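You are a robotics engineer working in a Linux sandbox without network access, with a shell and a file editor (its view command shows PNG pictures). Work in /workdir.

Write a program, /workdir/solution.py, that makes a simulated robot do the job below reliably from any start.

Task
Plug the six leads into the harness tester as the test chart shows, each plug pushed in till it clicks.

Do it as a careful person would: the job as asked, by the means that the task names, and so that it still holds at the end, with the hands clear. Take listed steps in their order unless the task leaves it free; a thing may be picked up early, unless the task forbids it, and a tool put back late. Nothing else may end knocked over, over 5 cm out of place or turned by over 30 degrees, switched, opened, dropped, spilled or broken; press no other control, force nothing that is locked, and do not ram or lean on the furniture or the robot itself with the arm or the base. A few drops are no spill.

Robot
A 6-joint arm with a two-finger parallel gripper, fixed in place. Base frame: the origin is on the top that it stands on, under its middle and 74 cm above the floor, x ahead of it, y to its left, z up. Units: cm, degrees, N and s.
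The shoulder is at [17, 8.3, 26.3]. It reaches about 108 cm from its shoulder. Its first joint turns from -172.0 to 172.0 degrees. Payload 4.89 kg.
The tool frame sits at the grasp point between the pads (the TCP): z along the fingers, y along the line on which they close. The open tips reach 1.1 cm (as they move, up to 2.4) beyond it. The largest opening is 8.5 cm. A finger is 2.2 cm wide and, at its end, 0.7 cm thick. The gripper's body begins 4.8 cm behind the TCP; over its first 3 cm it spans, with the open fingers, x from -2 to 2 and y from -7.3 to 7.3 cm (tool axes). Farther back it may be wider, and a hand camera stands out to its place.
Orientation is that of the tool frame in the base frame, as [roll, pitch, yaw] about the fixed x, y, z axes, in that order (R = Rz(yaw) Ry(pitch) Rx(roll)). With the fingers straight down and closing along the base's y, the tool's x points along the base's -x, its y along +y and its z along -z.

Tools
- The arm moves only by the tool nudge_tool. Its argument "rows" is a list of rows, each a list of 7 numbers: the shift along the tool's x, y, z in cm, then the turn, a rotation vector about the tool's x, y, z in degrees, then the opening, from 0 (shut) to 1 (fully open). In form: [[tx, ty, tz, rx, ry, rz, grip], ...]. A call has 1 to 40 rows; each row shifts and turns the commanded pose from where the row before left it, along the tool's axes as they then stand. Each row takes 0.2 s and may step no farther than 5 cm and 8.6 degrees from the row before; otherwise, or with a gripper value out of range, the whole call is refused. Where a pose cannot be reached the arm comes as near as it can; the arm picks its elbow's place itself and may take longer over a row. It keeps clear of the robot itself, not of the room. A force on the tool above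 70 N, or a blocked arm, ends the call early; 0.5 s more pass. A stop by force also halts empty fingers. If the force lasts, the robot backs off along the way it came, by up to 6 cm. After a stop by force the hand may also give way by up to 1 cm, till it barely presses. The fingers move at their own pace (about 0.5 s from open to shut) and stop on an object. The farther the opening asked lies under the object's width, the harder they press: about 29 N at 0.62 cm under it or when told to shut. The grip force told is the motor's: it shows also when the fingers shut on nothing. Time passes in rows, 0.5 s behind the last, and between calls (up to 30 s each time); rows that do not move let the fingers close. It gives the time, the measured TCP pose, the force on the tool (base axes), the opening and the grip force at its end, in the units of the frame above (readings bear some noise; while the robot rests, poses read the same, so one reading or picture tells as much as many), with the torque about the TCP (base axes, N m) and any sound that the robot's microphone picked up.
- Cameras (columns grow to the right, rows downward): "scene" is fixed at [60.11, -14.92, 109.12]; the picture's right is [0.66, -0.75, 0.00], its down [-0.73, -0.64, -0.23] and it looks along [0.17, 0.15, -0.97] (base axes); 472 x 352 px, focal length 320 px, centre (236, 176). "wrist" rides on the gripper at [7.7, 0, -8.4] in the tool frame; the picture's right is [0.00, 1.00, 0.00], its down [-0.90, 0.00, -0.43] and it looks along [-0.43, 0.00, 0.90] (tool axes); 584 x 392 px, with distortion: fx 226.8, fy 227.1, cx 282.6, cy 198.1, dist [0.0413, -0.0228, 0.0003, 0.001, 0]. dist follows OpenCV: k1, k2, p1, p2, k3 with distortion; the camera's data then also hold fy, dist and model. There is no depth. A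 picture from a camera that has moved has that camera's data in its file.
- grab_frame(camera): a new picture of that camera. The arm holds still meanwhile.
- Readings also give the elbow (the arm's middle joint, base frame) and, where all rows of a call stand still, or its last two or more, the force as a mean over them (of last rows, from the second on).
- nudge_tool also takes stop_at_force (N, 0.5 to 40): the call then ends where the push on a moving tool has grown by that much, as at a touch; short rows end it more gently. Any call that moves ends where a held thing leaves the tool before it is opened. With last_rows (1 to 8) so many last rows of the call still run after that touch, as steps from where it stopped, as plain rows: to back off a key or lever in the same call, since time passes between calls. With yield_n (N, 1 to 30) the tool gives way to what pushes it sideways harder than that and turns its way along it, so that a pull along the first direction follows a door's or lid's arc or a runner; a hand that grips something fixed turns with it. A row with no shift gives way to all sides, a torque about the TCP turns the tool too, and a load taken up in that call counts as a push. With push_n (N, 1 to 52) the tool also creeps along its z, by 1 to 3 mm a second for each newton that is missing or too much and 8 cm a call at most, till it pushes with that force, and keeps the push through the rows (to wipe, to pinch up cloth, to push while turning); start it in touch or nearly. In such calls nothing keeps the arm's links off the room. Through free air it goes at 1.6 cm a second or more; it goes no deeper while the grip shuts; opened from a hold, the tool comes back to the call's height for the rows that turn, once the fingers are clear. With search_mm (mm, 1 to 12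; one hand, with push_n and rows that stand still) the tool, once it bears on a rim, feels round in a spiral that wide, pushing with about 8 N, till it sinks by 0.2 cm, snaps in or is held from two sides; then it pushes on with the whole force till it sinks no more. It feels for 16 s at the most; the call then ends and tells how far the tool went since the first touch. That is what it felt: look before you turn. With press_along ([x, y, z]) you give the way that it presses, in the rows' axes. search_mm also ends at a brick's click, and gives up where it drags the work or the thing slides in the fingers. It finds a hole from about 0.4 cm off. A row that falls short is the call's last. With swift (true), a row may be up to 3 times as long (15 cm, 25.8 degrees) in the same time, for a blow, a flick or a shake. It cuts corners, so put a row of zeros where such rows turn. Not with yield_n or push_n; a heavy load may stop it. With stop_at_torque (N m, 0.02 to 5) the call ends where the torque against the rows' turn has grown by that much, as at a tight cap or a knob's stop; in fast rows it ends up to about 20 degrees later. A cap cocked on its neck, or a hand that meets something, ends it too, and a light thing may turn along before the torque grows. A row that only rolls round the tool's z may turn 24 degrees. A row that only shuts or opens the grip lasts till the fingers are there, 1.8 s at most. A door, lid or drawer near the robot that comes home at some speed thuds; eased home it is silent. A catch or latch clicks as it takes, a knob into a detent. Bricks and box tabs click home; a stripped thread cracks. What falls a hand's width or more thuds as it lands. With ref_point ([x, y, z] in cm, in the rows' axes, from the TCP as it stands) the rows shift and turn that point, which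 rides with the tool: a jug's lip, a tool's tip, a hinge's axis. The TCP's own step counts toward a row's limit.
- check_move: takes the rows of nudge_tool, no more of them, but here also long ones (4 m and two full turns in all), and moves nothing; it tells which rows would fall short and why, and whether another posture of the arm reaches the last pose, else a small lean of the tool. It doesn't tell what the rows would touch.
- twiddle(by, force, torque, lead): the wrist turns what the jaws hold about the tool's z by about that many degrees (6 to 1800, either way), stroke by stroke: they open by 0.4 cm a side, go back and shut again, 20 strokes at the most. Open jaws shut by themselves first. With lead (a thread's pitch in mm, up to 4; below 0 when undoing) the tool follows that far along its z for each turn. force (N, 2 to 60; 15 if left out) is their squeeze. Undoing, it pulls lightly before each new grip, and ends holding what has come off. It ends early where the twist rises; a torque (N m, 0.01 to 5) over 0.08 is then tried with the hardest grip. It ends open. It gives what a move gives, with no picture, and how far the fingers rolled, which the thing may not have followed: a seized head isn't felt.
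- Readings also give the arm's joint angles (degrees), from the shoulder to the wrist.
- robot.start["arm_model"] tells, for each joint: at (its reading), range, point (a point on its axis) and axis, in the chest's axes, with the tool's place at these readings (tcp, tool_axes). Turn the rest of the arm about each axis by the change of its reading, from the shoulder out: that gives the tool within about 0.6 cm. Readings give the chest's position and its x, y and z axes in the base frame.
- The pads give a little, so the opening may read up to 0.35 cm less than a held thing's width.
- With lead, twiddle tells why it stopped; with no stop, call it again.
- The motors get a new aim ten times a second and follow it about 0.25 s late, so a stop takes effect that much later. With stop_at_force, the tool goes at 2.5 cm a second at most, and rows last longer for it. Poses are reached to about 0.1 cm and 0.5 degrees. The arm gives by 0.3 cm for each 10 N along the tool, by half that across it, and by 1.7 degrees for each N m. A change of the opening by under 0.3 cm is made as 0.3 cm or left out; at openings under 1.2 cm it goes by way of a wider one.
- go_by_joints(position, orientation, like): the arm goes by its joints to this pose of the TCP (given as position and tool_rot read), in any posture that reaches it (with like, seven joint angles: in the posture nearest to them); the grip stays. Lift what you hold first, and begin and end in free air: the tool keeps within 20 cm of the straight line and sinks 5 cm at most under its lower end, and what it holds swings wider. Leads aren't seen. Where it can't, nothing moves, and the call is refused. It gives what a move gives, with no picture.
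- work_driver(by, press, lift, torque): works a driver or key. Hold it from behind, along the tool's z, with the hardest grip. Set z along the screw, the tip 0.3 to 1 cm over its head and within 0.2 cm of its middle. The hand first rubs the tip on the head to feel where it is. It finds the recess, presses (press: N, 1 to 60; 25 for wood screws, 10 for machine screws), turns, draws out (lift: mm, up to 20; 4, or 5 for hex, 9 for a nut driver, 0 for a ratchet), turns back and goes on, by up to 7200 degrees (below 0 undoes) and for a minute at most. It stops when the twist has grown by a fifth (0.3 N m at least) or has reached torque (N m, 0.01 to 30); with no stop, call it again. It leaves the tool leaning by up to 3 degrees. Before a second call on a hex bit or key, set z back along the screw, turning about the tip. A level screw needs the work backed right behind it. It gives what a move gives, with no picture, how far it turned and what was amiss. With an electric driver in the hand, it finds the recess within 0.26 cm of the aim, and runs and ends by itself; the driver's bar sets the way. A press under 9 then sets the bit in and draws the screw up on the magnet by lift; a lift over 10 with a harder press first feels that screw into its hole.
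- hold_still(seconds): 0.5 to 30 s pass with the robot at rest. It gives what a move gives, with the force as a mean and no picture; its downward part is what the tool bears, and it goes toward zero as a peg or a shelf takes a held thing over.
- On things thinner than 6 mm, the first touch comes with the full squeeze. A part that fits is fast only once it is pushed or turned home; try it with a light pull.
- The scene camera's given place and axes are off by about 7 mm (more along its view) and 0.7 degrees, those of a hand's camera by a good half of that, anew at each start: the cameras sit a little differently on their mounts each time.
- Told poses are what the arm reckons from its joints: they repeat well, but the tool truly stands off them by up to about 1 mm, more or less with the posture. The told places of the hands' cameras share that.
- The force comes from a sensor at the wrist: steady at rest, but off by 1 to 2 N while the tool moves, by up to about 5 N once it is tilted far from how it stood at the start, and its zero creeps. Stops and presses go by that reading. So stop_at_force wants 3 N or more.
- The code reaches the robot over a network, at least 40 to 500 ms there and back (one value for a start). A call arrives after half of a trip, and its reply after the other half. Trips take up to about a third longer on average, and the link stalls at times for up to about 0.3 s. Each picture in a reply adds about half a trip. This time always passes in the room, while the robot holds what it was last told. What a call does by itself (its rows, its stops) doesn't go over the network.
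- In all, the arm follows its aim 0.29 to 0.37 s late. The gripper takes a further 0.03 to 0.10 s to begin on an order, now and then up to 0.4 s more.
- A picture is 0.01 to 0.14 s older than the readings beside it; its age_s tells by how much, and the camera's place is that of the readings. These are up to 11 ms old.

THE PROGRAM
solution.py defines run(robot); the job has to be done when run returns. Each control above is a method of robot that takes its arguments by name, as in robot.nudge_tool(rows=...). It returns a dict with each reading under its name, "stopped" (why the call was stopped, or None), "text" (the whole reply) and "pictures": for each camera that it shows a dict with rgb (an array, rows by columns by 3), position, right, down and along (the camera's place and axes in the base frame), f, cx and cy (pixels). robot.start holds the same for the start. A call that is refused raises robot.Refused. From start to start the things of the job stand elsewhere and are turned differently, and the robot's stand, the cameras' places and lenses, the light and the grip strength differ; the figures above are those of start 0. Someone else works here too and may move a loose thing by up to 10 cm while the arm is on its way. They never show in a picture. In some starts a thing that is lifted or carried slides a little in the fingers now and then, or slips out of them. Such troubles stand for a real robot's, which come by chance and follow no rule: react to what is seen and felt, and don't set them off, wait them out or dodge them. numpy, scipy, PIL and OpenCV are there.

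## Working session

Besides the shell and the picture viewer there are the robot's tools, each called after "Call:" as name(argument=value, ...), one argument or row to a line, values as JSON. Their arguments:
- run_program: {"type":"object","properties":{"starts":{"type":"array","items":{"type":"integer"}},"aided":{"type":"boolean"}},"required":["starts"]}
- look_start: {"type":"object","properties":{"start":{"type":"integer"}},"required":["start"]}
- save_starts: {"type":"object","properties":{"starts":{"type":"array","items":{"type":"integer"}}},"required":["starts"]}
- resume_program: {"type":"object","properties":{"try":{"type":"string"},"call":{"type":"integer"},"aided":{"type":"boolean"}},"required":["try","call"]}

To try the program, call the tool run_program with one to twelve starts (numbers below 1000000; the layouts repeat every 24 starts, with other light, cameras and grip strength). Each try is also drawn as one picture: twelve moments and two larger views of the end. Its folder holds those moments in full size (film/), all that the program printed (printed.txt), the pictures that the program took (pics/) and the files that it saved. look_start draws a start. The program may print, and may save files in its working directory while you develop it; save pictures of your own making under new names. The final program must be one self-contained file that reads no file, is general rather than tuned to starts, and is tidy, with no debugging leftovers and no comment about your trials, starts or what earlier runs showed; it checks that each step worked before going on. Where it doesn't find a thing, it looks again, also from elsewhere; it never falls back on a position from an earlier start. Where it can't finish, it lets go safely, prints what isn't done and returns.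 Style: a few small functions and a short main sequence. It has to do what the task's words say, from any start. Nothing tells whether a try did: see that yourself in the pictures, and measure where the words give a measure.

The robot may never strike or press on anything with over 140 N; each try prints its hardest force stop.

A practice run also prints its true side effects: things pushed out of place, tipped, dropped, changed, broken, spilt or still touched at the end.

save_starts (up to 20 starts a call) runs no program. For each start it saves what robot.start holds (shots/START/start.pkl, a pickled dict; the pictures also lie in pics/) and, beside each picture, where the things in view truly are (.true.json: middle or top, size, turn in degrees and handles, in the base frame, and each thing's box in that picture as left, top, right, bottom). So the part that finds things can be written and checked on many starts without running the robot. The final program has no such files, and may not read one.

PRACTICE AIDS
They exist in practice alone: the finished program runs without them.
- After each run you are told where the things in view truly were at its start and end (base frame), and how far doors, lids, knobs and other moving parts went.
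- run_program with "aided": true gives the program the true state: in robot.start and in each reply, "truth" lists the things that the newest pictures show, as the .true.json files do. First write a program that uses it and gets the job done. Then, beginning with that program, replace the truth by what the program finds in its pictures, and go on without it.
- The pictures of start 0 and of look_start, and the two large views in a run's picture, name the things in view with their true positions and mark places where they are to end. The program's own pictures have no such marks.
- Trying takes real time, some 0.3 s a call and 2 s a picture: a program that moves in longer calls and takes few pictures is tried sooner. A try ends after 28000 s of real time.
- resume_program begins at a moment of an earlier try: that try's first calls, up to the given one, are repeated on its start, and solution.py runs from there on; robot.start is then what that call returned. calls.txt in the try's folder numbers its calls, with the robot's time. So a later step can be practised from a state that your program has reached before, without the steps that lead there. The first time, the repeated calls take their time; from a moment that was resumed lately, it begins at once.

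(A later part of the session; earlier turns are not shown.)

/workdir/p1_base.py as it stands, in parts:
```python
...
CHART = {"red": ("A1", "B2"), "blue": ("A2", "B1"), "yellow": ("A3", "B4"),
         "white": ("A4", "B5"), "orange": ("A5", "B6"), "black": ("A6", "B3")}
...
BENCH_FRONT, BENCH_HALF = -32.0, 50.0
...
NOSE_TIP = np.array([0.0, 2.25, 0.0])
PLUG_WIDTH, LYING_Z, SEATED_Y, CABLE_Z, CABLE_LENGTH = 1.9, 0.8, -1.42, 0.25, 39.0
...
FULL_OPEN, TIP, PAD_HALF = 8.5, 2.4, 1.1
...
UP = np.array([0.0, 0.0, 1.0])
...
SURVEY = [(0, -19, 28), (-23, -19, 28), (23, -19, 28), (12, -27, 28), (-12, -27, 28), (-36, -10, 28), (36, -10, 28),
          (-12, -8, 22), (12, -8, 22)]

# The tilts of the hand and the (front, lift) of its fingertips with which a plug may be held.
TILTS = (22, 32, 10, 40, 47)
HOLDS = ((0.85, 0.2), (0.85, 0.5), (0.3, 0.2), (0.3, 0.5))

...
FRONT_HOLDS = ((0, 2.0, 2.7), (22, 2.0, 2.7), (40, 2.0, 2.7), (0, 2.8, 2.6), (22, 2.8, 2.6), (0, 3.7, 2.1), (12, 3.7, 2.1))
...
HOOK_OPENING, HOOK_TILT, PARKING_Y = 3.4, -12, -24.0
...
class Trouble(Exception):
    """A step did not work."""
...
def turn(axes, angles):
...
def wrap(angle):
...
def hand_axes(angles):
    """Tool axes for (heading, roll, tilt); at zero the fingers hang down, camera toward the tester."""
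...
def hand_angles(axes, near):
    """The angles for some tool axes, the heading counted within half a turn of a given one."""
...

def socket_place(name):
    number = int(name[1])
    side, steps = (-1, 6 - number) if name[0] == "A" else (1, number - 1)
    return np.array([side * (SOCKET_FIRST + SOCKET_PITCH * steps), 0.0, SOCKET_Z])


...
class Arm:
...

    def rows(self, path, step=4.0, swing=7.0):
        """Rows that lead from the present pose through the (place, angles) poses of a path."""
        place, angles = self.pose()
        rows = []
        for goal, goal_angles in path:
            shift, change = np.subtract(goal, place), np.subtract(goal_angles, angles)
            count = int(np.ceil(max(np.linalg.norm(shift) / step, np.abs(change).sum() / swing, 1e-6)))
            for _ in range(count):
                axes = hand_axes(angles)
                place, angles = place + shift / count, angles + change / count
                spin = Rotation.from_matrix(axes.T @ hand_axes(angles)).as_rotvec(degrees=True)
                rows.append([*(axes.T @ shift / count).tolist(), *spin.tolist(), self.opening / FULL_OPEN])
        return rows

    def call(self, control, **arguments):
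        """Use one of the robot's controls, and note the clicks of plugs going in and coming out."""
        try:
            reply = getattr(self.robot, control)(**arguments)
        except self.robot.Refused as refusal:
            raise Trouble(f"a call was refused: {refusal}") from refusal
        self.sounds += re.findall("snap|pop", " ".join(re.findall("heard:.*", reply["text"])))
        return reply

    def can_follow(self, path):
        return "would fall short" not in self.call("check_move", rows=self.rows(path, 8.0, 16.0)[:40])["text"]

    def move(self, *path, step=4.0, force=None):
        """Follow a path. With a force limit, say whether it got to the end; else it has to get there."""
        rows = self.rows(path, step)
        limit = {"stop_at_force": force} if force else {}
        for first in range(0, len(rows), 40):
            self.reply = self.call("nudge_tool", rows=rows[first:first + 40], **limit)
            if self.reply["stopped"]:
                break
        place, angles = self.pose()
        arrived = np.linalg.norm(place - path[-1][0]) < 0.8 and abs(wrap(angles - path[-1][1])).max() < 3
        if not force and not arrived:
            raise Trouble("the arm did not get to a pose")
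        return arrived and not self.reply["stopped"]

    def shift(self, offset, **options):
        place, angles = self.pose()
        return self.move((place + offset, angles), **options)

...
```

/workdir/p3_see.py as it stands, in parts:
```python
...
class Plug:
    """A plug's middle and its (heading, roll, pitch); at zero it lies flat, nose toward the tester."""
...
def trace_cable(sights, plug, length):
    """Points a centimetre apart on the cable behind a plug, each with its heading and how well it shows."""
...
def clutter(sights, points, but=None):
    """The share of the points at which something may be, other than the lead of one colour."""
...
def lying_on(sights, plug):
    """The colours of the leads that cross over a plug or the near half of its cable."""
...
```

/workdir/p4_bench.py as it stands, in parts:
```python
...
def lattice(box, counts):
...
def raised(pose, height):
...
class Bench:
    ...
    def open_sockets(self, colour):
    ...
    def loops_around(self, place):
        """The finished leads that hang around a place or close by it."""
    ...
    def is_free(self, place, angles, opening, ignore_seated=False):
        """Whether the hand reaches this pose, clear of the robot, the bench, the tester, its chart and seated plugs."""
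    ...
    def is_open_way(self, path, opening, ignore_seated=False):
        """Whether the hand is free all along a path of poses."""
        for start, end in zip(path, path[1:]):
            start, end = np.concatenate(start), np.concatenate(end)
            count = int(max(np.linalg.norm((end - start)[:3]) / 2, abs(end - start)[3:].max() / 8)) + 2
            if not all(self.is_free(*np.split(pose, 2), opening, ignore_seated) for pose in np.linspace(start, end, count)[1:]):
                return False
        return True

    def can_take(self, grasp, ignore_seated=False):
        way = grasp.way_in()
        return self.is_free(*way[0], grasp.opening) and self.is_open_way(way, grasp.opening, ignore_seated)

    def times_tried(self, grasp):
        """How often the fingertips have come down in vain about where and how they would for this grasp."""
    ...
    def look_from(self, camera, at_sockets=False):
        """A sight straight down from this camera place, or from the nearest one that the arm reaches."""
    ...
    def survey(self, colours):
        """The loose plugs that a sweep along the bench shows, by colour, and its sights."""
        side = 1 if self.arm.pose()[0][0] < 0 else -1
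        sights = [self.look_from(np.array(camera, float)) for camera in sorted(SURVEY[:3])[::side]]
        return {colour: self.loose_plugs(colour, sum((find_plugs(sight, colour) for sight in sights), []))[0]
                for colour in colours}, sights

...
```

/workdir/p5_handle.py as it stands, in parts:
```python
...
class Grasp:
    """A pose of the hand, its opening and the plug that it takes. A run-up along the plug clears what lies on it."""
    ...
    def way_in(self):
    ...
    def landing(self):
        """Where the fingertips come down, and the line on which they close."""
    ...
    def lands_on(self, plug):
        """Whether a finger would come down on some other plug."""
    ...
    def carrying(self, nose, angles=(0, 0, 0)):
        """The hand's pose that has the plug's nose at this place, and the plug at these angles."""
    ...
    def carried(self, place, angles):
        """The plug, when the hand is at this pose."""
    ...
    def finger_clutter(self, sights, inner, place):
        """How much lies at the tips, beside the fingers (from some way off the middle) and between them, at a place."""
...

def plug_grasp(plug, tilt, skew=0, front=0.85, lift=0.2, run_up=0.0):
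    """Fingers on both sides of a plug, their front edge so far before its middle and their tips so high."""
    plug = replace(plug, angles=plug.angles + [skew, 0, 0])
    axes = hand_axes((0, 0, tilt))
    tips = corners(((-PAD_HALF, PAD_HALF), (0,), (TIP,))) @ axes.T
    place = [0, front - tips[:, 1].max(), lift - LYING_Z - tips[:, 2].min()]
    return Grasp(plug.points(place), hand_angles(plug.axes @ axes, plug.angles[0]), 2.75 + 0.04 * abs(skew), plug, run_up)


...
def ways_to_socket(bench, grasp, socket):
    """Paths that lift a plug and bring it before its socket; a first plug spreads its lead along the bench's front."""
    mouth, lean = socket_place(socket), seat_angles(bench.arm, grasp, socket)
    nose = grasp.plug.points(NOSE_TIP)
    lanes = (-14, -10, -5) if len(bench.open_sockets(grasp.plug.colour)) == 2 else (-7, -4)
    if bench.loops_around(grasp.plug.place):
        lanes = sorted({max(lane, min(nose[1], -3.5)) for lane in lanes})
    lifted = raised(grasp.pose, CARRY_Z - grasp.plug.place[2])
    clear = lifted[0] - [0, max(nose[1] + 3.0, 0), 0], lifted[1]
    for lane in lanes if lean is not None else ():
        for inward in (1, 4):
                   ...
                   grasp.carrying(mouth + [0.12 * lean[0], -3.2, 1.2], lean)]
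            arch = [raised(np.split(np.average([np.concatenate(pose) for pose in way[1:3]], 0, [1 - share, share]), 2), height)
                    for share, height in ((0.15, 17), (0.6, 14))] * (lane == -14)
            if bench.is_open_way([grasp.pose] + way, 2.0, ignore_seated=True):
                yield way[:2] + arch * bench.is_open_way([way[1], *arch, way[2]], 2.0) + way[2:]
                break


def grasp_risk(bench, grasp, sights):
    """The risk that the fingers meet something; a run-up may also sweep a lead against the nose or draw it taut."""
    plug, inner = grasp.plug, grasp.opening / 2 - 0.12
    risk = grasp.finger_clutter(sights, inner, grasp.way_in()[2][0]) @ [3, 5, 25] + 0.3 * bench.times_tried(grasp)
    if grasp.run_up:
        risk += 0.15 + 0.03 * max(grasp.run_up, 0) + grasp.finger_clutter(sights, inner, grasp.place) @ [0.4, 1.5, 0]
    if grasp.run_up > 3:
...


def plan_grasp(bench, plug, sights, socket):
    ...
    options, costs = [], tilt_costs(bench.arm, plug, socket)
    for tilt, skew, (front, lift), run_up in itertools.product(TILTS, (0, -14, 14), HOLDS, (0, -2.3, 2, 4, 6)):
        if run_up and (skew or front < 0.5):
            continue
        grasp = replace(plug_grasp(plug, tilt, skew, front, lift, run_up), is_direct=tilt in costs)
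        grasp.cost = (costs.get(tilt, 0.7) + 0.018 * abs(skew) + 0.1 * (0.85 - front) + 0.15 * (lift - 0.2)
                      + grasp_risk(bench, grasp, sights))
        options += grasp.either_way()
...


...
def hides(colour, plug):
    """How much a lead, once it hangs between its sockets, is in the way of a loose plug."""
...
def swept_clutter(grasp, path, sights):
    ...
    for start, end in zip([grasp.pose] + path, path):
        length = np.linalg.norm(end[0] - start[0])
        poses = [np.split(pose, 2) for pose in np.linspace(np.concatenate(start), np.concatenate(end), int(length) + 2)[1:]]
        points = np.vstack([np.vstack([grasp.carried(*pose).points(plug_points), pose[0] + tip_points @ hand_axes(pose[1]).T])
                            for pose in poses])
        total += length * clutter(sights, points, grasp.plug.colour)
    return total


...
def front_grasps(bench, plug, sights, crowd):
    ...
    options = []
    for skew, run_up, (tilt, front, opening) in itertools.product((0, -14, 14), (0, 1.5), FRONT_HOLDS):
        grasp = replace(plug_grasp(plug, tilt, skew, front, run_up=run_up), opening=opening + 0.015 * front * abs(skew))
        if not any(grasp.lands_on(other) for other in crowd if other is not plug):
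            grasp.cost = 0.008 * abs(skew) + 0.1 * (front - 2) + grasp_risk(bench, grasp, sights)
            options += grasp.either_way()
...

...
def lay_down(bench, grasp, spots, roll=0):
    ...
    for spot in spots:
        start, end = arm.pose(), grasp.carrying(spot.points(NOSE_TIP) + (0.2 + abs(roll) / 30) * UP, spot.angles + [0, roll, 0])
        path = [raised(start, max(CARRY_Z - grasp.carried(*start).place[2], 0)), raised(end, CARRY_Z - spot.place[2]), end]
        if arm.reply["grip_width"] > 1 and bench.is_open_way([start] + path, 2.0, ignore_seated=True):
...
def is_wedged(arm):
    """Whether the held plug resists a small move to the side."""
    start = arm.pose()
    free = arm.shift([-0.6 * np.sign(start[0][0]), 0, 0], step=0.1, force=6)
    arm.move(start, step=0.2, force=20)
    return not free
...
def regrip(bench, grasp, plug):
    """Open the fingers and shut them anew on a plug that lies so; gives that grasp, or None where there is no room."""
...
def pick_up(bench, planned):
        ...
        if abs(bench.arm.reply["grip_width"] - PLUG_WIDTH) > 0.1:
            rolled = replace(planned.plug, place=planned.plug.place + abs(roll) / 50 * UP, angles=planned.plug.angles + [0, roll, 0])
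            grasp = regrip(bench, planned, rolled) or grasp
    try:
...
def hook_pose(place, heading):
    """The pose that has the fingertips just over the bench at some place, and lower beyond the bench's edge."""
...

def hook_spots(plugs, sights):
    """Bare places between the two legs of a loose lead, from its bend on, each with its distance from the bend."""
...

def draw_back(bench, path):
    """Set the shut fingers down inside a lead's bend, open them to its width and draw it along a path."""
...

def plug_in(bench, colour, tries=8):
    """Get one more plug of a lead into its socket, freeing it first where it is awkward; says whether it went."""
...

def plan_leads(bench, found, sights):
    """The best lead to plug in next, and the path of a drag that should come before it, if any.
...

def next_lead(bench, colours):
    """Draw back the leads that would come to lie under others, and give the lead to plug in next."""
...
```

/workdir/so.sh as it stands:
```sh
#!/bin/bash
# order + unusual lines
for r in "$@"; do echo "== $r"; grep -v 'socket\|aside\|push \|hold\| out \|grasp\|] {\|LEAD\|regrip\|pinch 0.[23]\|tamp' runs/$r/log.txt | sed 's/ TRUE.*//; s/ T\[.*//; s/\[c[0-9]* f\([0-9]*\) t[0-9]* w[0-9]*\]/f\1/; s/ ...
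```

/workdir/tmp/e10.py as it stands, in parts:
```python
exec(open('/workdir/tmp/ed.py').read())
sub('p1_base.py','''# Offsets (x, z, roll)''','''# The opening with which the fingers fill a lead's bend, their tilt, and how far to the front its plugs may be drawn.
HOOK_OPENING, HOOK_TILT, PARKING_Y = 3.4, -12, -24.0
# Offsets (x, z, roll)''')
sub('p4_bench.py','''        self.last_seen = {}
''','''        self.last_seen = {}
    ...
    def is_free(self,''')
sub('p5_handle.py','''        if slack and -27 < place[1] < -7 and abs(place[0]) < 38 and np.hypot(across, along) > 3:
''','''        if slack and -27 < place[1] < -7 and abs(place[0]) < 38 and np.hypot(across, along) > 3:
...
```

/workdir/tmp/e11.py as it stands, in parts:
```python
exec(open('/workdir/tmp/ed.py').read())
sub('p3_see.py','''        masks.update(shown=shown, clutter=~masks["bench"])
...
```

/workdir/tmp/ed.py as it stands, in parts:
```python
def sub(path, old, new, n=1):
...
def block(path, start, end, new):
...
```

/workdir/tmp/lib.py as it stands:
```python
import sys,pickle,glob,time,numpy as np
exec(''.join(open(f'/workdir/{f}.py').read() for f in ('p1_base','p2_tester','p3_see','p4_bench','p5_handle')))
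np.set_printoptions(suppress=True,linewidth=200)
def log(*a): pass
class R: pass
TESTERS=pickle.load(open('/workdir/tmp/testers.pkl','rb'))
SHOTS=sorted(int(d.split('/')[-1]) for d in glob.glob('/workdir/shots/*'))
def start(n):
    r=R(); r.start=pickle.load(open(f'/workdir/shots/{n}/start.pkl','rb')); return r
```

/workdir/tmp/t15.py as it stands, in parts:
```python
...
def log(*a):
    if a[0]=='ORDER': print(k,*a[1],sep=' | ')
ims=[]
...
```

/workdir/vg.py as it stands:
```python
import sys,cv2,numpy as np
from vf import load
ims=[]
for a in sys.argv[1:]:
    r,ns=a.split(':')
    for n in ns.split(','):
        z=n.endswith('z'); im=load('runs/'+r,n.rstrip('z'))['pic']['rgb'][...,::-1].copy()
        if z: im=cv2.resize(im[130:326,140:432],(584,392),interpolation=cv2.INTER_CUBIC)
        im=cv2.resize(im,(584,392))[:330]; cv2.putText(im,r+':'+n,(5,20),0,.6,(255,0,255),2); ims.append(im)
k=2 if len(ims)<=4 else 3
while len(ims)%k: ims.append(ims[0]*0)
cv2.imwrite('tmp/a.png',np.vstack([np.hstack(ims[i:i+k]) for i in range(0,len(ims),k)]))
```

```bash
cd /workdir && sed -n '/plug yellow A3/,/ORDER/p' runs/045_start331/log.txt | sed 's/\[c[0-9]* f\([0-9]*\) t[0-9]* w[0-9]*\]/f\1/' | cut -c1-170 | head -60; python vg.py 045_start331:29,30z,31z,44,46z,64
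```

```text
f29 plug yellow A3 [30.42 -8.89  0.8 ] [19.5  0.   0. ] 0.89 0.11 TRUE d[ 0.   -0.11  0.  ] yaw 20 tilt 90 z [0.0, 1.6]
f29 grasp [19.5  0.  22. ] 2.75 run-up 0 0.11 1.87 True
f30 hold 1.87 slid -0.02 turned 0.1 0.83 20 TRUE d[ 0.06 -0.11  0.03] yaw 20 tilt 90 z [0.0, 1.6]
f30 aside -0.0 0.43
f30 out [(0.0, 0, 0), (0.0, 0, 0)]
f31 hold 1.87 slid -0.04 turned 0.1 0.77 1 TRUE d[ 0.04 -0.08 -0.35] yaw 0 tilt 101 z [4.2, 6.7]
f31 aside -0.0 0.43
f31 push A3 (0, 0, 0) [-0.01  0.24 -0.15] 1.87 [] True [-0.  0.  0.]
f31 push A3 (0, 0, 0) [ 0.07 -0.05  0.33] 1.87 [] True [-0.  0.  0.]
f31 push A3 (0, 0, 0) [ 0.    0.21 -0.16] 1.87 [] True [-0.  0.  0.]
f31 push A3 (0, 0, 0) [ 0.01  0.1  -0.15] 1.87 [] True [-0. -4.  0.]
f31 push A3 (0, 0, 0) [-0.    0.11 -0.15] 1.87 [] True [-0.  4.  0.]
f31 push A3 (0, 0, 0) [-0.21 -0.12  0.02] 1.93 [] True [-0.  0.  0.]
f31 push A3 (0, 0, 0) [ 0.04  0.22 -0.13] 1.93 [] True [-0.  0.  0.]
f31 push A3 (0, 0, 0) [ 0.13 -0.07  0.52] 1.87 [] True [-0.  0.  0.]
f31 push A3 (0, 0, 0) [ 0.05 -0.12 -0.55] 1.87 [] True [-0.  0.  0.]
f31 push A3 (0, 0, 0) [ 0.04 -0.01 -0.11] 1.87 [] True [-0. -8.  0.]
f31 push A3 (0, 0, 0) [ 0.  -0.   0.1] 1.87 [] True [-0.  8.  0.]
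f31 failed the plug did not enter A3
f31 lay down [30.4 -8.9  0.8] [20.  0.  0.] 0
f31 TROUBLE the plug did not enter A3
f33 socket A3 None 
f35 socket B4 None TRUE d[ 8.51 -9.38 -3.85] yaw 44 tilt 90 z [0.0, 1.6]
f38 plug yellow A3 [ 24.6  -10.66   0.8 ] [43.7  0.   0. ] 0.87 0.22 TRUE d[ 0.01 -0.14  0.  ] yaw 44 tilt 90 z [0.0, 1.6]
f38 grasp [43.7  0.  22. ] 2.75 run-up 0 0.22 1.93 True
f39 hold 1.93 slid -0.02 turned -0.2 0.84 43 TRUE d[ 0.07 -0.09 -0.06] yaw 43 tilt 90 z [0.0, 1.6]
f39 aside 0.04 0.43
f39 out [(0.01, 0, 0), (0.01, 0, 0)]
f40 hold 1.87 slid 0.03 turned -0.1 0.85 0 TRUE d[-0.04 -0.05 -0.08] yaw 0 tilt 90 z [4.8, 6.4]
f40 aside -0.0 0.43
f40 push A3 (0, 0, 0) [0.   0.82 0.02] 1.87 ['snap'] True [-0.  0.  0.]
f44 plug yellow B4 [ 17.04 -21.2    1.62] [-92.9   0.   -0.9] 0.9 0.58 TRUE d[ 0.08 -0.1  -0.02] yaw 87 tilt 89 z [0.6, 2.6]
f44 grasp [-92.9   0.    9.1] 2.75 run-up 4 0.58 2.0 True
f45 hold 2.0 slid -0.04 turned 0.4 0.8 -93 TRUE d[ 0.02  0.08 -0.1 ] yaw 88 tilt 89 z [0.6, 2.5]
f45 aside -0.03 0.43
f45 out [(0.49, 0, 0), (0.1, 0, 2)]
f46 hold 2.0 slid 0.03 turned -0.3 0.74 0 TRUE d[-0.01 -0.01 -0.1 ] yaw -180 tilt 90 z [4.9, 6.8]
f46 aside -0.05 0.43
f46 push B4 (0, 0, 0) [ 0.05 -0.03  0.09] 1.96 [] True [-0.  0.  0.]
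f46 push B4 (0, 0, 0) [ 0.02 -0.04  0.13] 1.96 [] True [-0.  0.  0.]
f46 push B4 (0, 0, 0) [-0.07 -0.14 -0.26] 1.96 [] True [-0.  0.  0.]
f46 push B4 (0, 0, 0) [-0.01 -0.13 -0.14] 1.96 [] True [-0. -4.  0.]
f46 push B4 (0, 0, 0) [-0.04 -0.13 -0.07] 1.93 [] True [-0.  4.  0.]
f46 push B4 (0, 0, 0) [-0.08 -0.07  0.04] 1.93 [] True [-0.  0.  0.]
f46 push B4 (0, 0, 0) [ 0.12 -0.12 -0.06] 1.93 [] True [-0.  0.  0.]
f46 push B4 (0, 0, 0) [-0.02 -0.16  0.43] 1.93 [] True [-0.  0.  0.]
f46 push B4 (0, 0, 0) [ 0.05 -0.12 -0.55] 1.93 [] True [-0.  0.  0.]
f46 push B4 (0, 0, 0) [-0.   -0.12 -0.05] 1.93 [] True [-0. -8.  0.]
f46 push B4 (0, 0, 0) [ 0.02 -0.09 -0.09] 1.93 [] True [-0.  8.  0.]
f46 failed the plug did not enter B4
f46 lay down [ 19.  -21.3   1.6] [-93.   0.  -1.] 0
f46 TROUBLE the plug did not enter B4
f48 socket B4 None 
f53 plug yellow B4 [ 17.99 -21.01   1.12] [-87.2  -0.   -3.7] 0.9 0.53 TRUE d[ 0.13 -0.09  0.08] yaw 90 tilt 88 z [-0.1, 2.5]
f55 pull yellow nose 0.19 0.18 [] [ 19.  -21.    2.9] [-87.  -0.  -4.] lift 0.3 by [ 2.2 -4.2]
f55 pinch 2.23
f59 plug yellow B4 [ 18.   -24.94   0.8 ] [-107.5    0.     0. ] 0.84 0.43 TRUE d[ 0.02 -0.06  0.3 ] yaw -108 tilt 90 z [-0.1, 2.3]
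f59 grasp [-107.5    0.    22. ] 2.75 run-up 6 0.43 1.93 True
f60 hold 1.93 slid -0.46 turned -1.2 0.77 -107 TRUE d[-0.36  0.1   0.1 ] yaw -108 tilt 88 z [0.0, 1.7]
f60 aside -0.02 0.43
```

View /workdir/tmp/a.png

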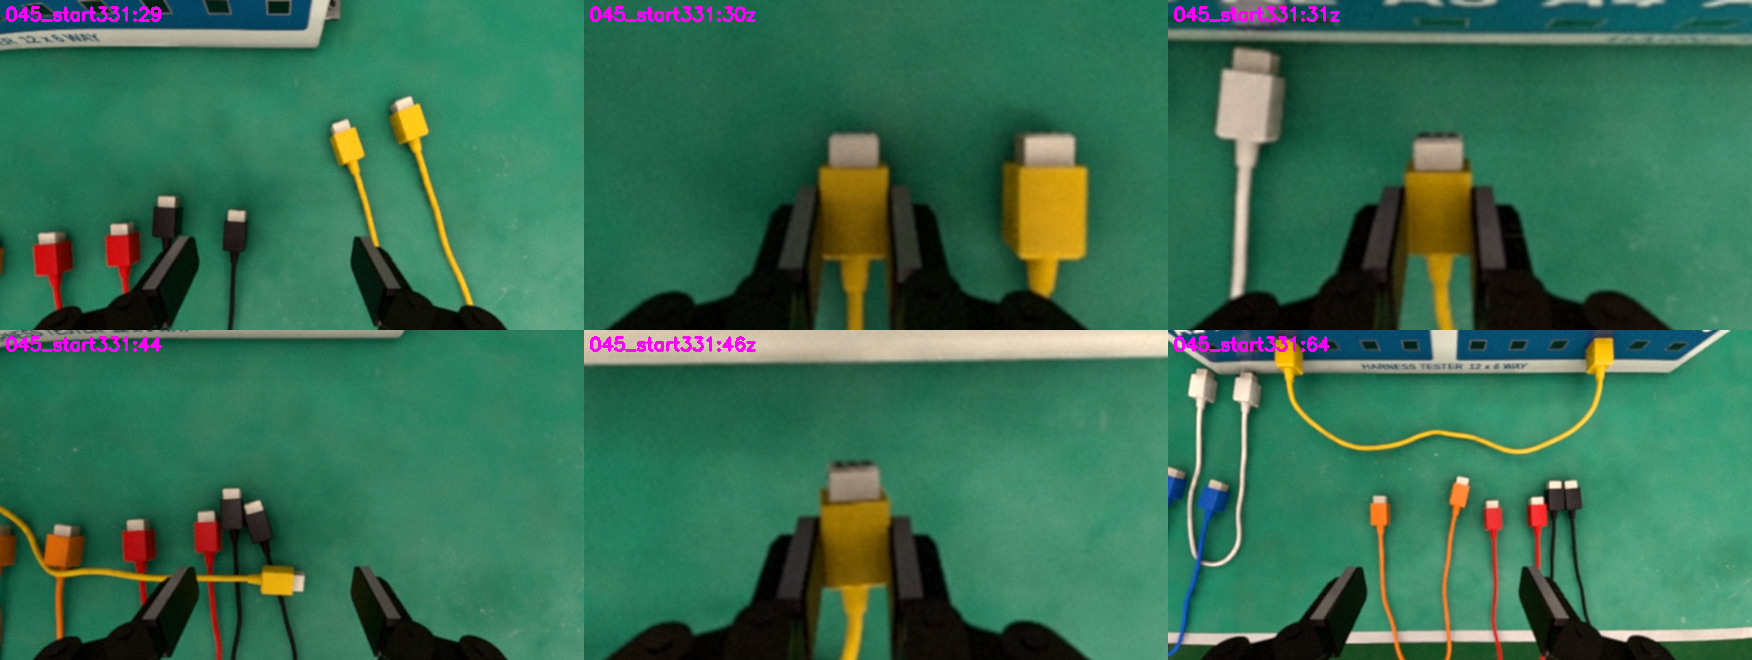

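```bash
cd /workdir && for s in 81 85 88; do grep 'plug \|TROUBLE\|pull \|LEAD' runs/037_start$s/log.txt | sed 's/ TRUE.*//; s/\[c[0-9]* f\([0-9]*\) t\([0-9]*\) w[0-9]*\]/f\1/; s/  */ /g; s/\.\([] ]\)/\1/g' | cut -c1-110 | tail -22; echo; done
```

```text
f239 plug black A6 [ 0.73 -2.34 1.96] [-47.5 -0 1.8] 0.55 0.61
f242 failed the plug did not enter A6
f242 TROUBLE the plug did not enter A6
f258 plug black B3 [ 1.6 -5.07 1.45] [155.9 0 -28.5] 0.51 0.97
f260 pull black nose 0.92 0.52 [] [ 0.6 -6.4 2.6] [142 0 -29] lift 0.3 by [-4.6 -0.1]
f260 pull stopped p[-0.02 -6.39 3.07] a[141.3 0 -28.8] F[-1.2 -0.7 0.7] T[ 0.13 -0.13 0.02] w1.92 []
f272 plug black B3 [ 1.25 -5.18 1.22] [143.7 0 -27.3] 0.44 1.08
f273 TROUBLE the black plug is not in its place between the fingers
f296 plug black B3 [ 1.16 -5.34 1.21] [150.8 0 -18.1] 0.46 0.89
f297 TROUBLE the black plug is not in its place between the fingers
f313 plug black B3 [ 1.53 -5.19 1.35] [147.3 -0 -21.1] 0.46 0.96
f316 TROUBLE the black plug is not in its place between the fingers
f332 plug black B3 [ 1.69 -5.11 1.31] [149.2 0 -21.1] 0.47 1.21
f335 TROUBLE the black plug is not in its place between the fingers
f351 plug black B3 [ 2.54 -3.03 1.53] [-15.5 0 -15.1] 0.66 1.02
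f358 LEAD blue
f361 plug blue B1 [ 5.14 -2.72 1.19] [-34.1 0 -2.6] 0.87 0.19
f377 plug blue B1 [ 3.4 -2.71 2.33] [-19 0 -8.7] 0.89 0.15
f389 LEAD black
f401 plug black A6 [ 2.96 -4.9 1.39] [-37.7 0 -26.3] 0.59 2.13 
f403 pull black 2.85 0.54 [] [ -9.6 -17.7 2.7] [-2 0 25] lift 0.7 by [ -3.7 -12.9]
f415 plug black B3 [ 2.64 -16.82 0.8 ] [-26.5 0 0 ] 0.64 0.17

f209 TROUBLE the red plug is not between the fingers
f214 plug red B2 [10.54 -7.65 1.18] [-55.2 -0 16.9] 0.74 0.63
f219 plug red B2 [ 6.76 -7.25 0.8 ] [-41.3 0 0 ] 0.72 0.21
f223 LEAD blue
f226 plug blue B1 [-24.57 -14.81 0.8 ] [10.4 0 0 ] 0.9 0.09
f231 plug blue A2 [-21.72 -18.4 0.8 ] [82.9 0 0 ] 0.89 0.01
f236 LEAD yellow
f239 plug yellow A3 [26.54 -9.68 0.8 ] [-22.6 0 0 ] 0.9 0.04
f244 plug yellow B4 [ 10.34 -19.1 0.8 ] [-85.8 0 0 ] 0.89 0.22
f263 LEAD red
f272 plug red B2 [ 9.64 -8.91 0.8 ] [-57.6 0 0 ] 0.57 2.19
f274 pull red 4.15 1.5 [] [-6.8 -9 4.4] [48 0 25] lift 0.7 by [-3.4 0.8]
f286 plug red B2 [ 8.54 -10.87 1.12] [-60.6 21.2 -2.5] 0.57 1.69
f288 pull red 2.98 1.06 [] [ 2.1 -15.7 2.5] [-24 0 45] lift 0.7 by [-10.6 -11.7]
f291 plug red B2 [ -3.2 -24.91 0.8 ] [-107.1 0 0 ] 0.74 0.3
f295 plug red B2 [ -5.4 -22.17 0.8 ] [-87 0 0] 0.73 0.14
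f299 plug red B2 [-19.76 -17.54 1.35] [-121.2 22.8 -18.6] 0.84 0.36
f304 plug red B2 [-19.38 -18.05 1.34] [-116.6 22.6 -17.9] 0.85 0.31
f308 plug red B2 [-22.79 -13.51 1.18] [-124 0 -11.3] 0.89 0.78
f310 failed the plug did not enter B2
f310 TROUBLE the plug did not enter B2
f315 plug red B2 [-22.05 -19.07 0.86] [-145.7 0 -4.7] 0.85 0.44

f204 plug yellow B4 [ 10.16 -17.37 0.8 ] [-81.4 0 0 ] 0.9 0.03
f223 LEAD orange
f233 plug orange B6 [20.46 -6.08 0.8 ] [-93.3 0 0 ] 0.77 None
f245 plug orange B6 [20.49 -6.06 0.8 ] [-93.3 0 0 ] 0.77 None
f257 plug orange B6 [20.49 -6.07 0.8 ] [-93.3 0 0 ] 0.77 None
f269 plug orange B6 [20.5 -6.04 0.8 ] [-93.3 0 0 ] 0.77 None
f281 plug orange A5 [-12.43 -2.4 0.8 ] [46.1 -0 -7.8] 0.48 1.95
f282 TROUBLE another lead is between the fingers with the orange plug
f298 TROUBLE the orange plug is no longer there
f314 TROUBLE the orange plug is no longer there
f330 TROUBLE the orange plug is no longer there
f344 LEAD orange
f356 plug orange B6 [20.47 -6.07 0.8 ] [-93.5 0 0 ] 0.77 None
f370 plug orange B6 [20.49 -6.07 0.8 ] [-93.6 0 0 ] 0.77 None
f384 plug orange B6 [20.46 -6.08 0.8 ] [-93.6 0 0 ] 0.76 None
f398 plug orange B6 [20.48 -6.05 0.8 ] [-93.2 0 0 ] 0.77 None
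f412 TROUBLE the orange plug is no longer there
f428 TROUBLE the orange plug is no longer there
f444 TROUBLE the orange plug is no longer there
f460 TROUBLE the orange plug is no longer there
f474 LEAD orange
f486 plug orange B6 [20.49 -6.05 0.8 ] [-93.4 0 0 ] 0.76 None
```

```bash
cd /workdir && python vg.py 037_start88:221,232,280 037_start81:238,400,414 037_start85:271,298,314
```

```text
(no output)
```

View /workdir/tmp/a.png

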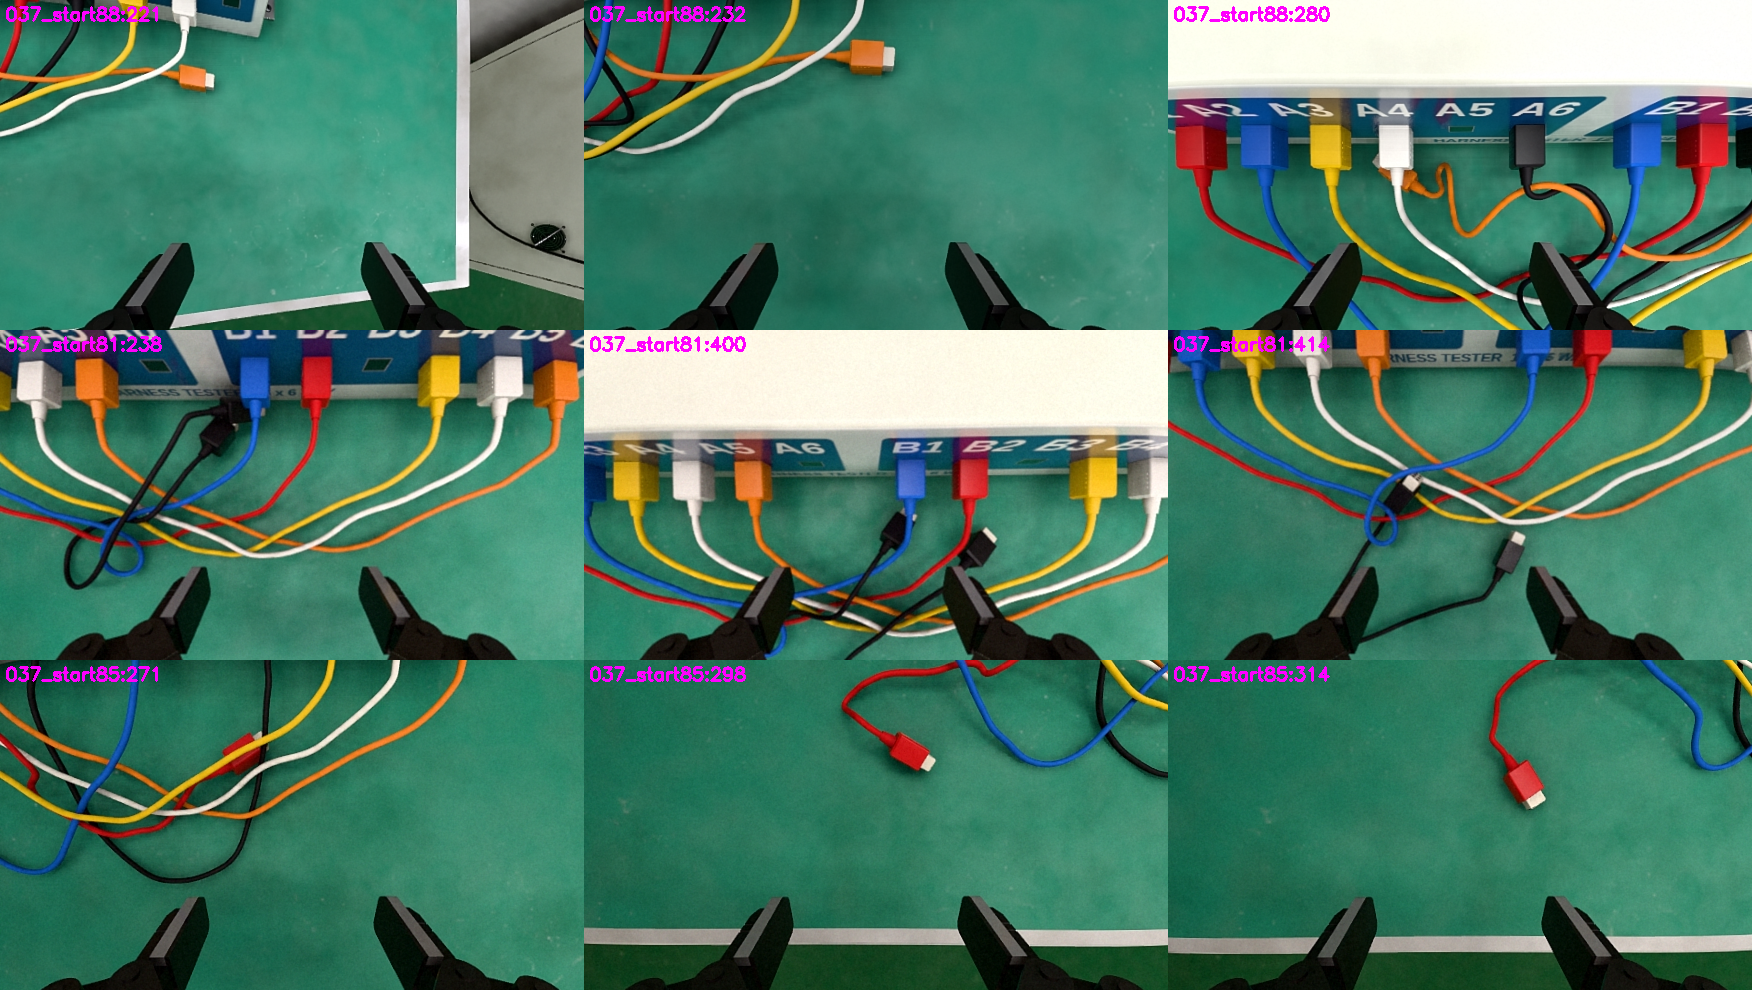

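```bash
cd /workdir
cat > tmp/e12.py <<'EOF'
exec(open('/workdir/tmp/ed.py').read())
# --- moves
block('p1_base.py','    def rows(self, path','    def call(self','''    def rows(self, poses):
        """Rows that lead from each pose to the next."""
        rows = []
        for (start, start_angles), (end, end_angles) in zip(poses, poses[1:]):
            back = hand_axes(start_angles).T
            spin = Rotation.from_matrix(back @ hand_axes(end_angles)).as_rotvec(degrees=True)
            rows.append([*(back @ (end - start)).tolist(), *spin.tolist(), self.opening / FULL_OPEN])
        return rows

''')
block('p1_base.py','    def can_follow(self','    def shift(self','''    def can_follow(self, path):
        rows = self.rows(in_steps([self.pose(), *path], 8.0, 16.0))
        return "would fall short" not in self.call("check_move", rows=rows[:40])["text"]

    def move(self, *path, step=4.0, force=None):
        """Follow a path. With a force limit, say whether it got to the end; else it has to get there."""
        poses = in_steps([self.pose(), *path], step, 7.0)
        limit = {"stop_at_force": force} if force else {}
        for first in range(0, len(poses) - 1, 40):
            stretch = poses[first:first + 41]
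            self.reply = self.call("nudge_tool", rows=self.rows(stretch), **limit)
            off, askew = np.subtract(self.pose(), stretch[-1])
            arrived = np.linalg.norm(off) < 0.8 and abs(wrap(askew)).max() < 3
            if not force and not arrived:
                raise Trouble("the arm did not get to a pose")
            if self.reply["stopped"] or not arrived:
                return False
        return True

''')
sub('p1_base.py','''def socket_place(name):''','''def in_steps(path, step, swing):
    """A path of (place, angles) poses, filled in so that no pose lies more than a step and a swing from the next."""
    poses = [np.array(path[0], float)]
    for goal in path[1:]:
        shift, change = goal - poses[-1]
        count = max(np.linalg.norm(shift) / step, abs(change).sum() / swing, 1)
        poses += list(np.linspace(poses[-1], goal, int(np.ceil(count)) + 1)[1:])
    return poses


def socket_place(name):''')
block('p4_bench.py','        for start, end in zip(path, path[1:]):','    def can_take','''        return all(self.is_free(*pose, opening, ignore_seated) for pose in in_steps(path, 2.0, 10.0)[1:])

''')
sub('p4_bench.py','''        side = 1 if self.arm.pose()[0][0] < 0 else -1
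        sights = [self.look_from(np.array(camera, float)) for camera in sorted(SURVEY[:3])[::side]]''','''        side = 1 if self.arm.pose()[0][0] < 0 else -1
        sights = [self.look_from(np.array(camera, float)) for camera in sorted(SURVEY[:5])[::side]]''')
# --- no arch
block('p5_handle.py','            arch = [raised','                break\n','''            if bench.is_open_way([grasp.pose] + way, 2.0, ignore_seated=True):
                yield way
''')
sub('p5_handle.py','''        length = np.linalg.norm(end[0] - start[0])
        poses = [np.split(pose, 2) for pose in np.linspace(np.concatenate(start), np.concatenate(end), int(length) + 2)[1:]]
        points = np.vstack([np.vstack([grasp.carried(*pose).points(plug_points), pose[0] + tip_points @ hand_axes(pose[1]).T])
                            for pose in poses])
        total += length * clutter(sights, points, grasp.plug.colour)''','''        points = [np.vstack([grasp.carried(place, angles).points(plug_points), place + tip_points @ hand_axes(angles).T])
                  for place, angles in in_steps([start, end], 1.0, 90.0)[1:]]
        total += np.linalg.norm(end[0] - start[0]) * clutter(sights, np.vstack(points), grasp.plug.colour)''')
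# --- leaning grasps
sub('p5_handle.py','''def plug_grasp(plug, tilt, skew=0, front=0.85, lift=0.2, run_up=0.0):
    """Fingers on both sides of a plug, their front edge so far before its middle and their tips so high."""
    plug = replace(plug, angles=plug.angles + [skew, 0, 0])
''','''def twisted(plug, skew, roll):
    """A plug as it will lie between fingers that are turned and rolled by so much against it."""
    return replace(plug, place=plug.place + abs(roll) / 50 * UP, angles=plug.angles + [skew, roll, 0])


def plug_grasp(plug, tilt, twist=(0, 0), front=0.85, lift=0.2, run_up=0.0):
    """Fingers on both sides of a plug, their front edge so far before its middle and their tips so high."""
    plug = twisted(plug, *twist)
''')
sub('p5_handle.py','''    return Grasp(plug.points(place), hand_angles(plug.axes @ axes, plug.angles[0]), 2.75 + 0.04 * abs(skew), plug, run_up)''',
'''    opening = 2.75 + 0.04 * abs(twist[0]) + 0.025 * abs(twist[1])
    return Grasp(plug.points(place), hand_angles(plug.axes @ axes, plug.angles[0]), opening, plug, run_up)''')
sub('p5_handle.py','''    for tilt, skew, (front, lift), run_up in itertools.product(TILTS, (0, -14, 14), HOLDS, (0, -2.3, 2, 4, 6)):
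        if run_up and (skew or front < 0.5):
            continue
        grasp = replace(plug_grasp(plug, tilt, skew, front, lift, run_up), is_direct=tilt in costs)
        grasp.cost = (costs.get(tilt, 0.7) + 0.018 * abs(skew) + 0.1 * (0.85 - front) + 0.15 * (lift - 0.2)
                      + grasp_risk(bench, grasp, sights))''','''    for tilt, twist, (front, lift), run_up in itertools.product(TILTS, TWISTS, HOLDS, (0, -2.3, 2, 4, 6)):
        if run_up and (any(twist) or front < 0.5):
            continue
        grasp = replace(plug_grasp(plug, tilt, twist, front, lift, run_up), is_direct=tilt in costs and not twist[1])
        grasp.cost = (costs.get(tilt, 0.7) + 0.018 * abs(twist[0]) + 0.05 * abs(twist[1]) + 0.1 * (0.85 - front)
                      + 0.15 * (lift - 0.2) + grasp_risk(bench, grasp, sights))''')
sub('p5_handle.py','''    for skew, run_up, (tilt, front, opening) in itertools.product((0, -14, 14), (0, 1.5), FRONT_HOLDS):
        grasp = replace(plug_grasp(plug, tilt, skew, front, run_up=run_up), opening=opening + 0.015 * front * abs(skew))
        if not any(grasp.lands_on(other) for other in crowd if other is not plug):
            grasp.cost = 0.008 * abs(skew) + 0.1 * (front - 2) + grasp_risk(bench, grasp, sights)''','''    for (skew, roll), run_up, (tilt, front, opening) in itertools.product(TWISTS, (0, 1.5), FRONT_HOLDS):
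        grasp = plug_grasp(plug, tilt, (skew, roll), front, run_up=run_up)
        grasp.opening = opening + 0.015 * front * abs(skew) + 0.025 * abs(roll)
        if not any(grasp.lands_on(other) for other in crowd if other is not plug):
            grasp.cost = 0.008 * abs(skew) + 0.025 * abs(roll) + 0.1 * (front - 2) + grasp_risk(bench, grasp, sights)''')
sub('p5_handle.py','''            rolled = replace(planned.plug, place=planned.plug.place + abs(roll) / 50 * UP, angles=planned.plug.angles + [0, roll, 0])
            grasp = regrip(bench, planned, rolled) or grasp''','''            grasp = regrip(bench, planned, twisted(planned.plug, 0, roll)) or grasp''')
sub('p5_handle.py','''        start, end = arm.pose(), grasp.carrying(spot.points(NOSE_TIP) + (0.2 + abs(roll) / 30) * UP, spot.angles + [0, roll, 0])
''','''        start = arm.pose()
        end = grasp.carrying(spot.points(NOSE_TIP) + (0.2 + abs(roll) / 30) * UP, spot.angles + [0, roll, 0])
''')
sub('p1_base.py','''# The tilts of the hand and the (front, lift) of its fingertips with which a plug may be held.
TILTS = (22, 32, 10, 40, 47)
''','''# The tilts of the hand, its (skew, roll) and the (front, lift) of its fingertips with which a plug may be held.
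TILTS = (22, 32, 10, 40, 47)
TWISTS = ((0, 0), (-14, 0), (14, 0), (0, -18), (0, 18), (0, -32), (0, 32))
''')
# --- unclear plugs
sub('p5_handle.py','''    """The risk that the fingers meet something; a run-up may also sweep a lead against the nose or draw it taut."""''',
'''    """The risk that the fingers miss or meet something; a run-up may also sweep a lead against the nose or draw it taut."""''')
sub('p5_handle.py','''    risk = grasp.finger_clutter(sights, inner, grasp.way_in()[2][0]) @ [3, 5, 25] + 0.3 * bench.times_tried(grasp)
''','''    risk = grasp.finger_clutter(sights, inner, grasp.way_in()[2][0]) @ [3, 5, 25]
    risk += 0.3 * bench.times_tried(grasp) + 6 * max(0.62 - plug.match, 0)
''')
# --- drags and order
block('p5_handle.py','def hook_spots(','def draw_back(','''def hook_start(plugs, sights):
    """A bare place between the two legs of a loose lead and the place of its bend, or None."""
    footprint = lattice(((-1.3, 1.3), (-1.3, 1.3), (0.1, 0.4)), (9, 9, 2))
    legs = [[point for point, _, _ in trace_cable(sights, plug, 15)] for plug in plugs]
    for step, (left, right) in reversed(list(enumerate(zip(*legs)))[7:]):
        place = (left + right) / 2 * [1, 1, 0]
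        if 3.2 < np.linalg.norm(left - right) < 9 and place[1] > BENCH_FRONT + 1 and clutter(sights, place + footprint) < 0.06:
            rod = place - (plugs[0].place + plugs[1].place) / 2 * [1, 1, 0]
            return place, place + (18 - step) * rod / np.linalg.norm(rod)
    return None


def drags(bench, plugs, sights):
    """Ways to draw a loose lead to the front by its bend: each a cost, the plugs as they would trail, and a path."""
    start = len(plugs) == 2 and not any(bench.loops_around(plug.place) for plug in plugs) and hook_start(plugs, sights)
    if not start:
        return
    (landing, bend), colour = start, plugs[0].colour
    heading = np.degrees(np.arctan2(bend[0] - landing[0], landing[1] - bend[1]))
    body, fingers, room = (lattice(((-half, half), span, (-0.6, 0)), (13, 13, 2))
                           for half, span in ((1.0, (-2, 0)), (2.6, (-2, 0)), (2.4, (-3.5, 2.5))))
    for way in (0, -18, 18):
        path = [hook_pose(landing, heading), hook_pose(bend, heading)]
        cost = 0.2 + 0.003 * abs(way) + 0.3 * sum(np.linalg.norm(landing - old) < 3 for old, _ in bench.landings)
        for far in range(2, 25, 2):
            swing = (way - heading) * (1 - np.exp(-far / 18))
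            place = bend - far * turn("z", way)[:, 1]
            path = path + [hook_pose(place, heading + swing)]
            trailing = [Plug(colour, place + turn("z", swing) @ (plug.place - bend), plug.angles + [swing, 0, 0])
                        for plug in plugs]
            cost += 0.01 + 2 * sum(clutter(sights, plug.points(body), colour) for plug in trailing)
            cost += 4 * clutter(sights, place + LYING_Z * UP + fingers @ turn("z", heading + swing).T, colour)
            if cost > 0.7 or min(plug.place[1] for plug in trailing) < PARKING_Y or not bench.is_free(*raised(path[-1], 1), HOOK_OPENING):
                break
            yield cost + 4 * sum(clutter(sights, plug.points(room), colour) for plug in trailing), trailing, path


''')
block('p5_handle.py','def plan_leads(','def next_lead(','''def hindrance(colour, own_plugs, plugs):
    """How much a lead, as it is carried to its sockets and then hangs there, hinders taking some other plugs."""
    span = [socket_place(name)[0] for name in CHART[colour]] + [plug.place[0] for plug in own_plugs]
    return sum(hides(colour, plug) + 0.18 * (min(span) < plug.place[0] < max(span)) for plug in plugs)


def plan_leads(bench, found, sights):
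    """The best lead to plug in next, and the path of a drag that should come before it, if any.

    The best order takes upper, begun and entangled leads early, and hinders the other plugs least, where they lie
    or are drawn to. Only a lead that crosses no other is drawn.
    """
    above = {colour: set().union(*(lying_on(sights, plug) for plug in plugs)) for colour, plugs in found.items()}
    options, harm = {}, {}
    for late, plugs in found.items():
        is_crossed = above[late] or any(late in upper for upper in above.values())
        is_urgent = len(bench.open_sockets(late)) == 1 or any(late in above.get(upper, {late}) for upper in above[late])
        options[late] = [(0.0, plugs, None)] + ([] if is_crossed else list(drags(bench, plugs, sights)))
        for early in found:
            harm[early, late] = np.array([hindrance(early, found[early], option[1]) + 1.2 * (late in above[early]) + 0.4 * is_urgent
                                          for option in options[late]])

    def costs(order):
        return [np.array([option[0] for option in options[late]]) + sum(harm[early, late] for early in order[:number])
                for number, late in enumerate(order)]

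    order = min(itertools.permutations(found), key=lambda order: sum(cost.min() for cost in costs(order)))
    chosen = [options[colour][cost.argmin()] for colour, cost in zip(order, costs(order))]
    log({colour: ([(*p.place[:2].round().astype(int).tolist(), round(p.angles[0])) for p in plugs], *above[colour]) for colour, plugs in found.items()})
    log("ORDER", " ".join(f"{colour[:3]}{cost.min():.1f}" + (f"<{''.join(c[:3] for c in above[colour])}" * bool(above[colour])) + (f"(drag {option[1][0].place[:2].round()})" if option[2] else "") for colour, cost, option in zip(order, costs(order), chosen)))
    return order[0], min((option for option in chosen if option[2]), key=lambda option: option[0], default=[None])[-1]


''')
sub('p5_handle.py','def plug_in(bench, colour, tries=8):','def plug_in(bench, colour, tries=12):')
EOF
python tmp/e12.py && grep -n 'can_follow\|\.rows(' p2_tester.py p4_bench.py p5_handle.py; sed -i "s/print(k,\*a\[1\],sep=' | ')/print(k,a[1])/; /no drag/d" tmp/t15.py; python tmp/t15.py
```

```text
p2_tester.py:112:        if arm.in_reach(*pose) and arm.can_follow([pose]):
0 red0.0 bla0.0<red ora2.5 whi1.4 blu0.0 yel0.6
1 red0.0 ora1.4<whi bla1.6<red whi3.1 blu0.0 yel0.7
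2 bla0.0<whi ora1.9<whi whi3.2<ora red1.8(drag [ 10. -24.]) blu0.0 yel0.9
3 red0.0 bla0.0 ora1.2(drag [ -4. -23.]) whi0.6(drag [-16. -17.]) blu0.0 yel0.0
4 red0.0 bla1.0<red ora2.0 whi0.5 blu0.3(drag [-30.  -7.]) yel0.9
5 bla0.0<whiyel ora1.7(drag [ -7. -10.]) whi1.2 red1.7(drag [  3. -24.]) blu0.0 yel1.4
6 red0.0 bla0.0 ora0.7(drag [-14. -19.]) yel0.0 whi0.5(drag [-26. -15.]) blu0.0
7 whi0.0 red0.6(drag [  3. -21.]) yel0.0 bla0.5<yel ora1.5(drag [ -3. -21.]) blu0.0
8 ora0.0<whi red1.4 bla1.4<red whi3.2<ora blu0.0 yel0.0
9 ora0.0 red2.5<orabla bla4.1<red whi0.6(drag [-13. -18.]) blu0.0 yel0.0
10 ora0.0<red red3.0<ora bla0.6(drag [ 19. -18.]) whi0.6(drag [-16. -17.]) blu0.2(drag [-34. -11.]) yel0.0
11 red0.0 yel0.0 bla0.4<yel ora1.0(drag [ -4. -19.]) whi0.6(drag [-17. -17.]) blu0.0
12 ora0.0<red red3.0<ora bla2.5<red whi0.6(drag [-14. -18.]) blu0.0 yel0.0
13 bla0.0<ora red2.2 ora6.0<blared whi0.7(drag [-17. -21.]) blu0.0 yel0.0
14 red0.0 bla0.0 ora1.2(drag [-10. -21.]) whi0.6(drag [-13. -18.]) blu0.0 yel0.0
15 red0.0 bla0.0<yel yel1.2 ora1.0(drag [ -6. -20.]) whi0.4(drag [-19. -15.]) blu0.0
16 red0.0 bla0.0 ora0.7(drag [ -4. -21.]) yel0.0 whi0.5(drag [-19. -19.]) blu0.0
17 red0.0 yel0.0 bla0.4<yel ora1.2(drag [ -4. -23.]) whi0.8(drag [-18. -20.]) blu0.0
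18 red0.0<bla bla1.8<red yel0.0 ora1.3(drag [ -7. -21.]) whi0.3(drag [-25. -13.]) blu0.0
19 ora0.0 whi0.0<blu red1.1(drag [  5. -20.]) blu1.4 bla0.9(drag [ 20. -20.]) yel0.0
20 ora0.0<whi whi1.2 red1.0(drag [ -1. -19.]) blu0.0 bla1.0(drag [ 18. -19.]) yel0.0
21 red0.0 yel0.0 bla0.4<yel ora1.1(drag [ -4. -21.]) whi0.4(drag [-20. -15.]) blu0.0
22 bla0.0<yel ora0.4(drag [ -7. -11.]) whi0.2 red2.1(drag [ -0. -22.]) blu0.0 yel1.2
23 red0.0 bla0.0 yel0.0 ora1.3(drag [ -4. -24.]) whi0.9(drag [-15. -19.]) blu0.0
```

```bash
cd /workdir && python tmp/t17.py 1 3 6 7 14 17 18 19 20 21 22 23
```

```text
(no output)
```

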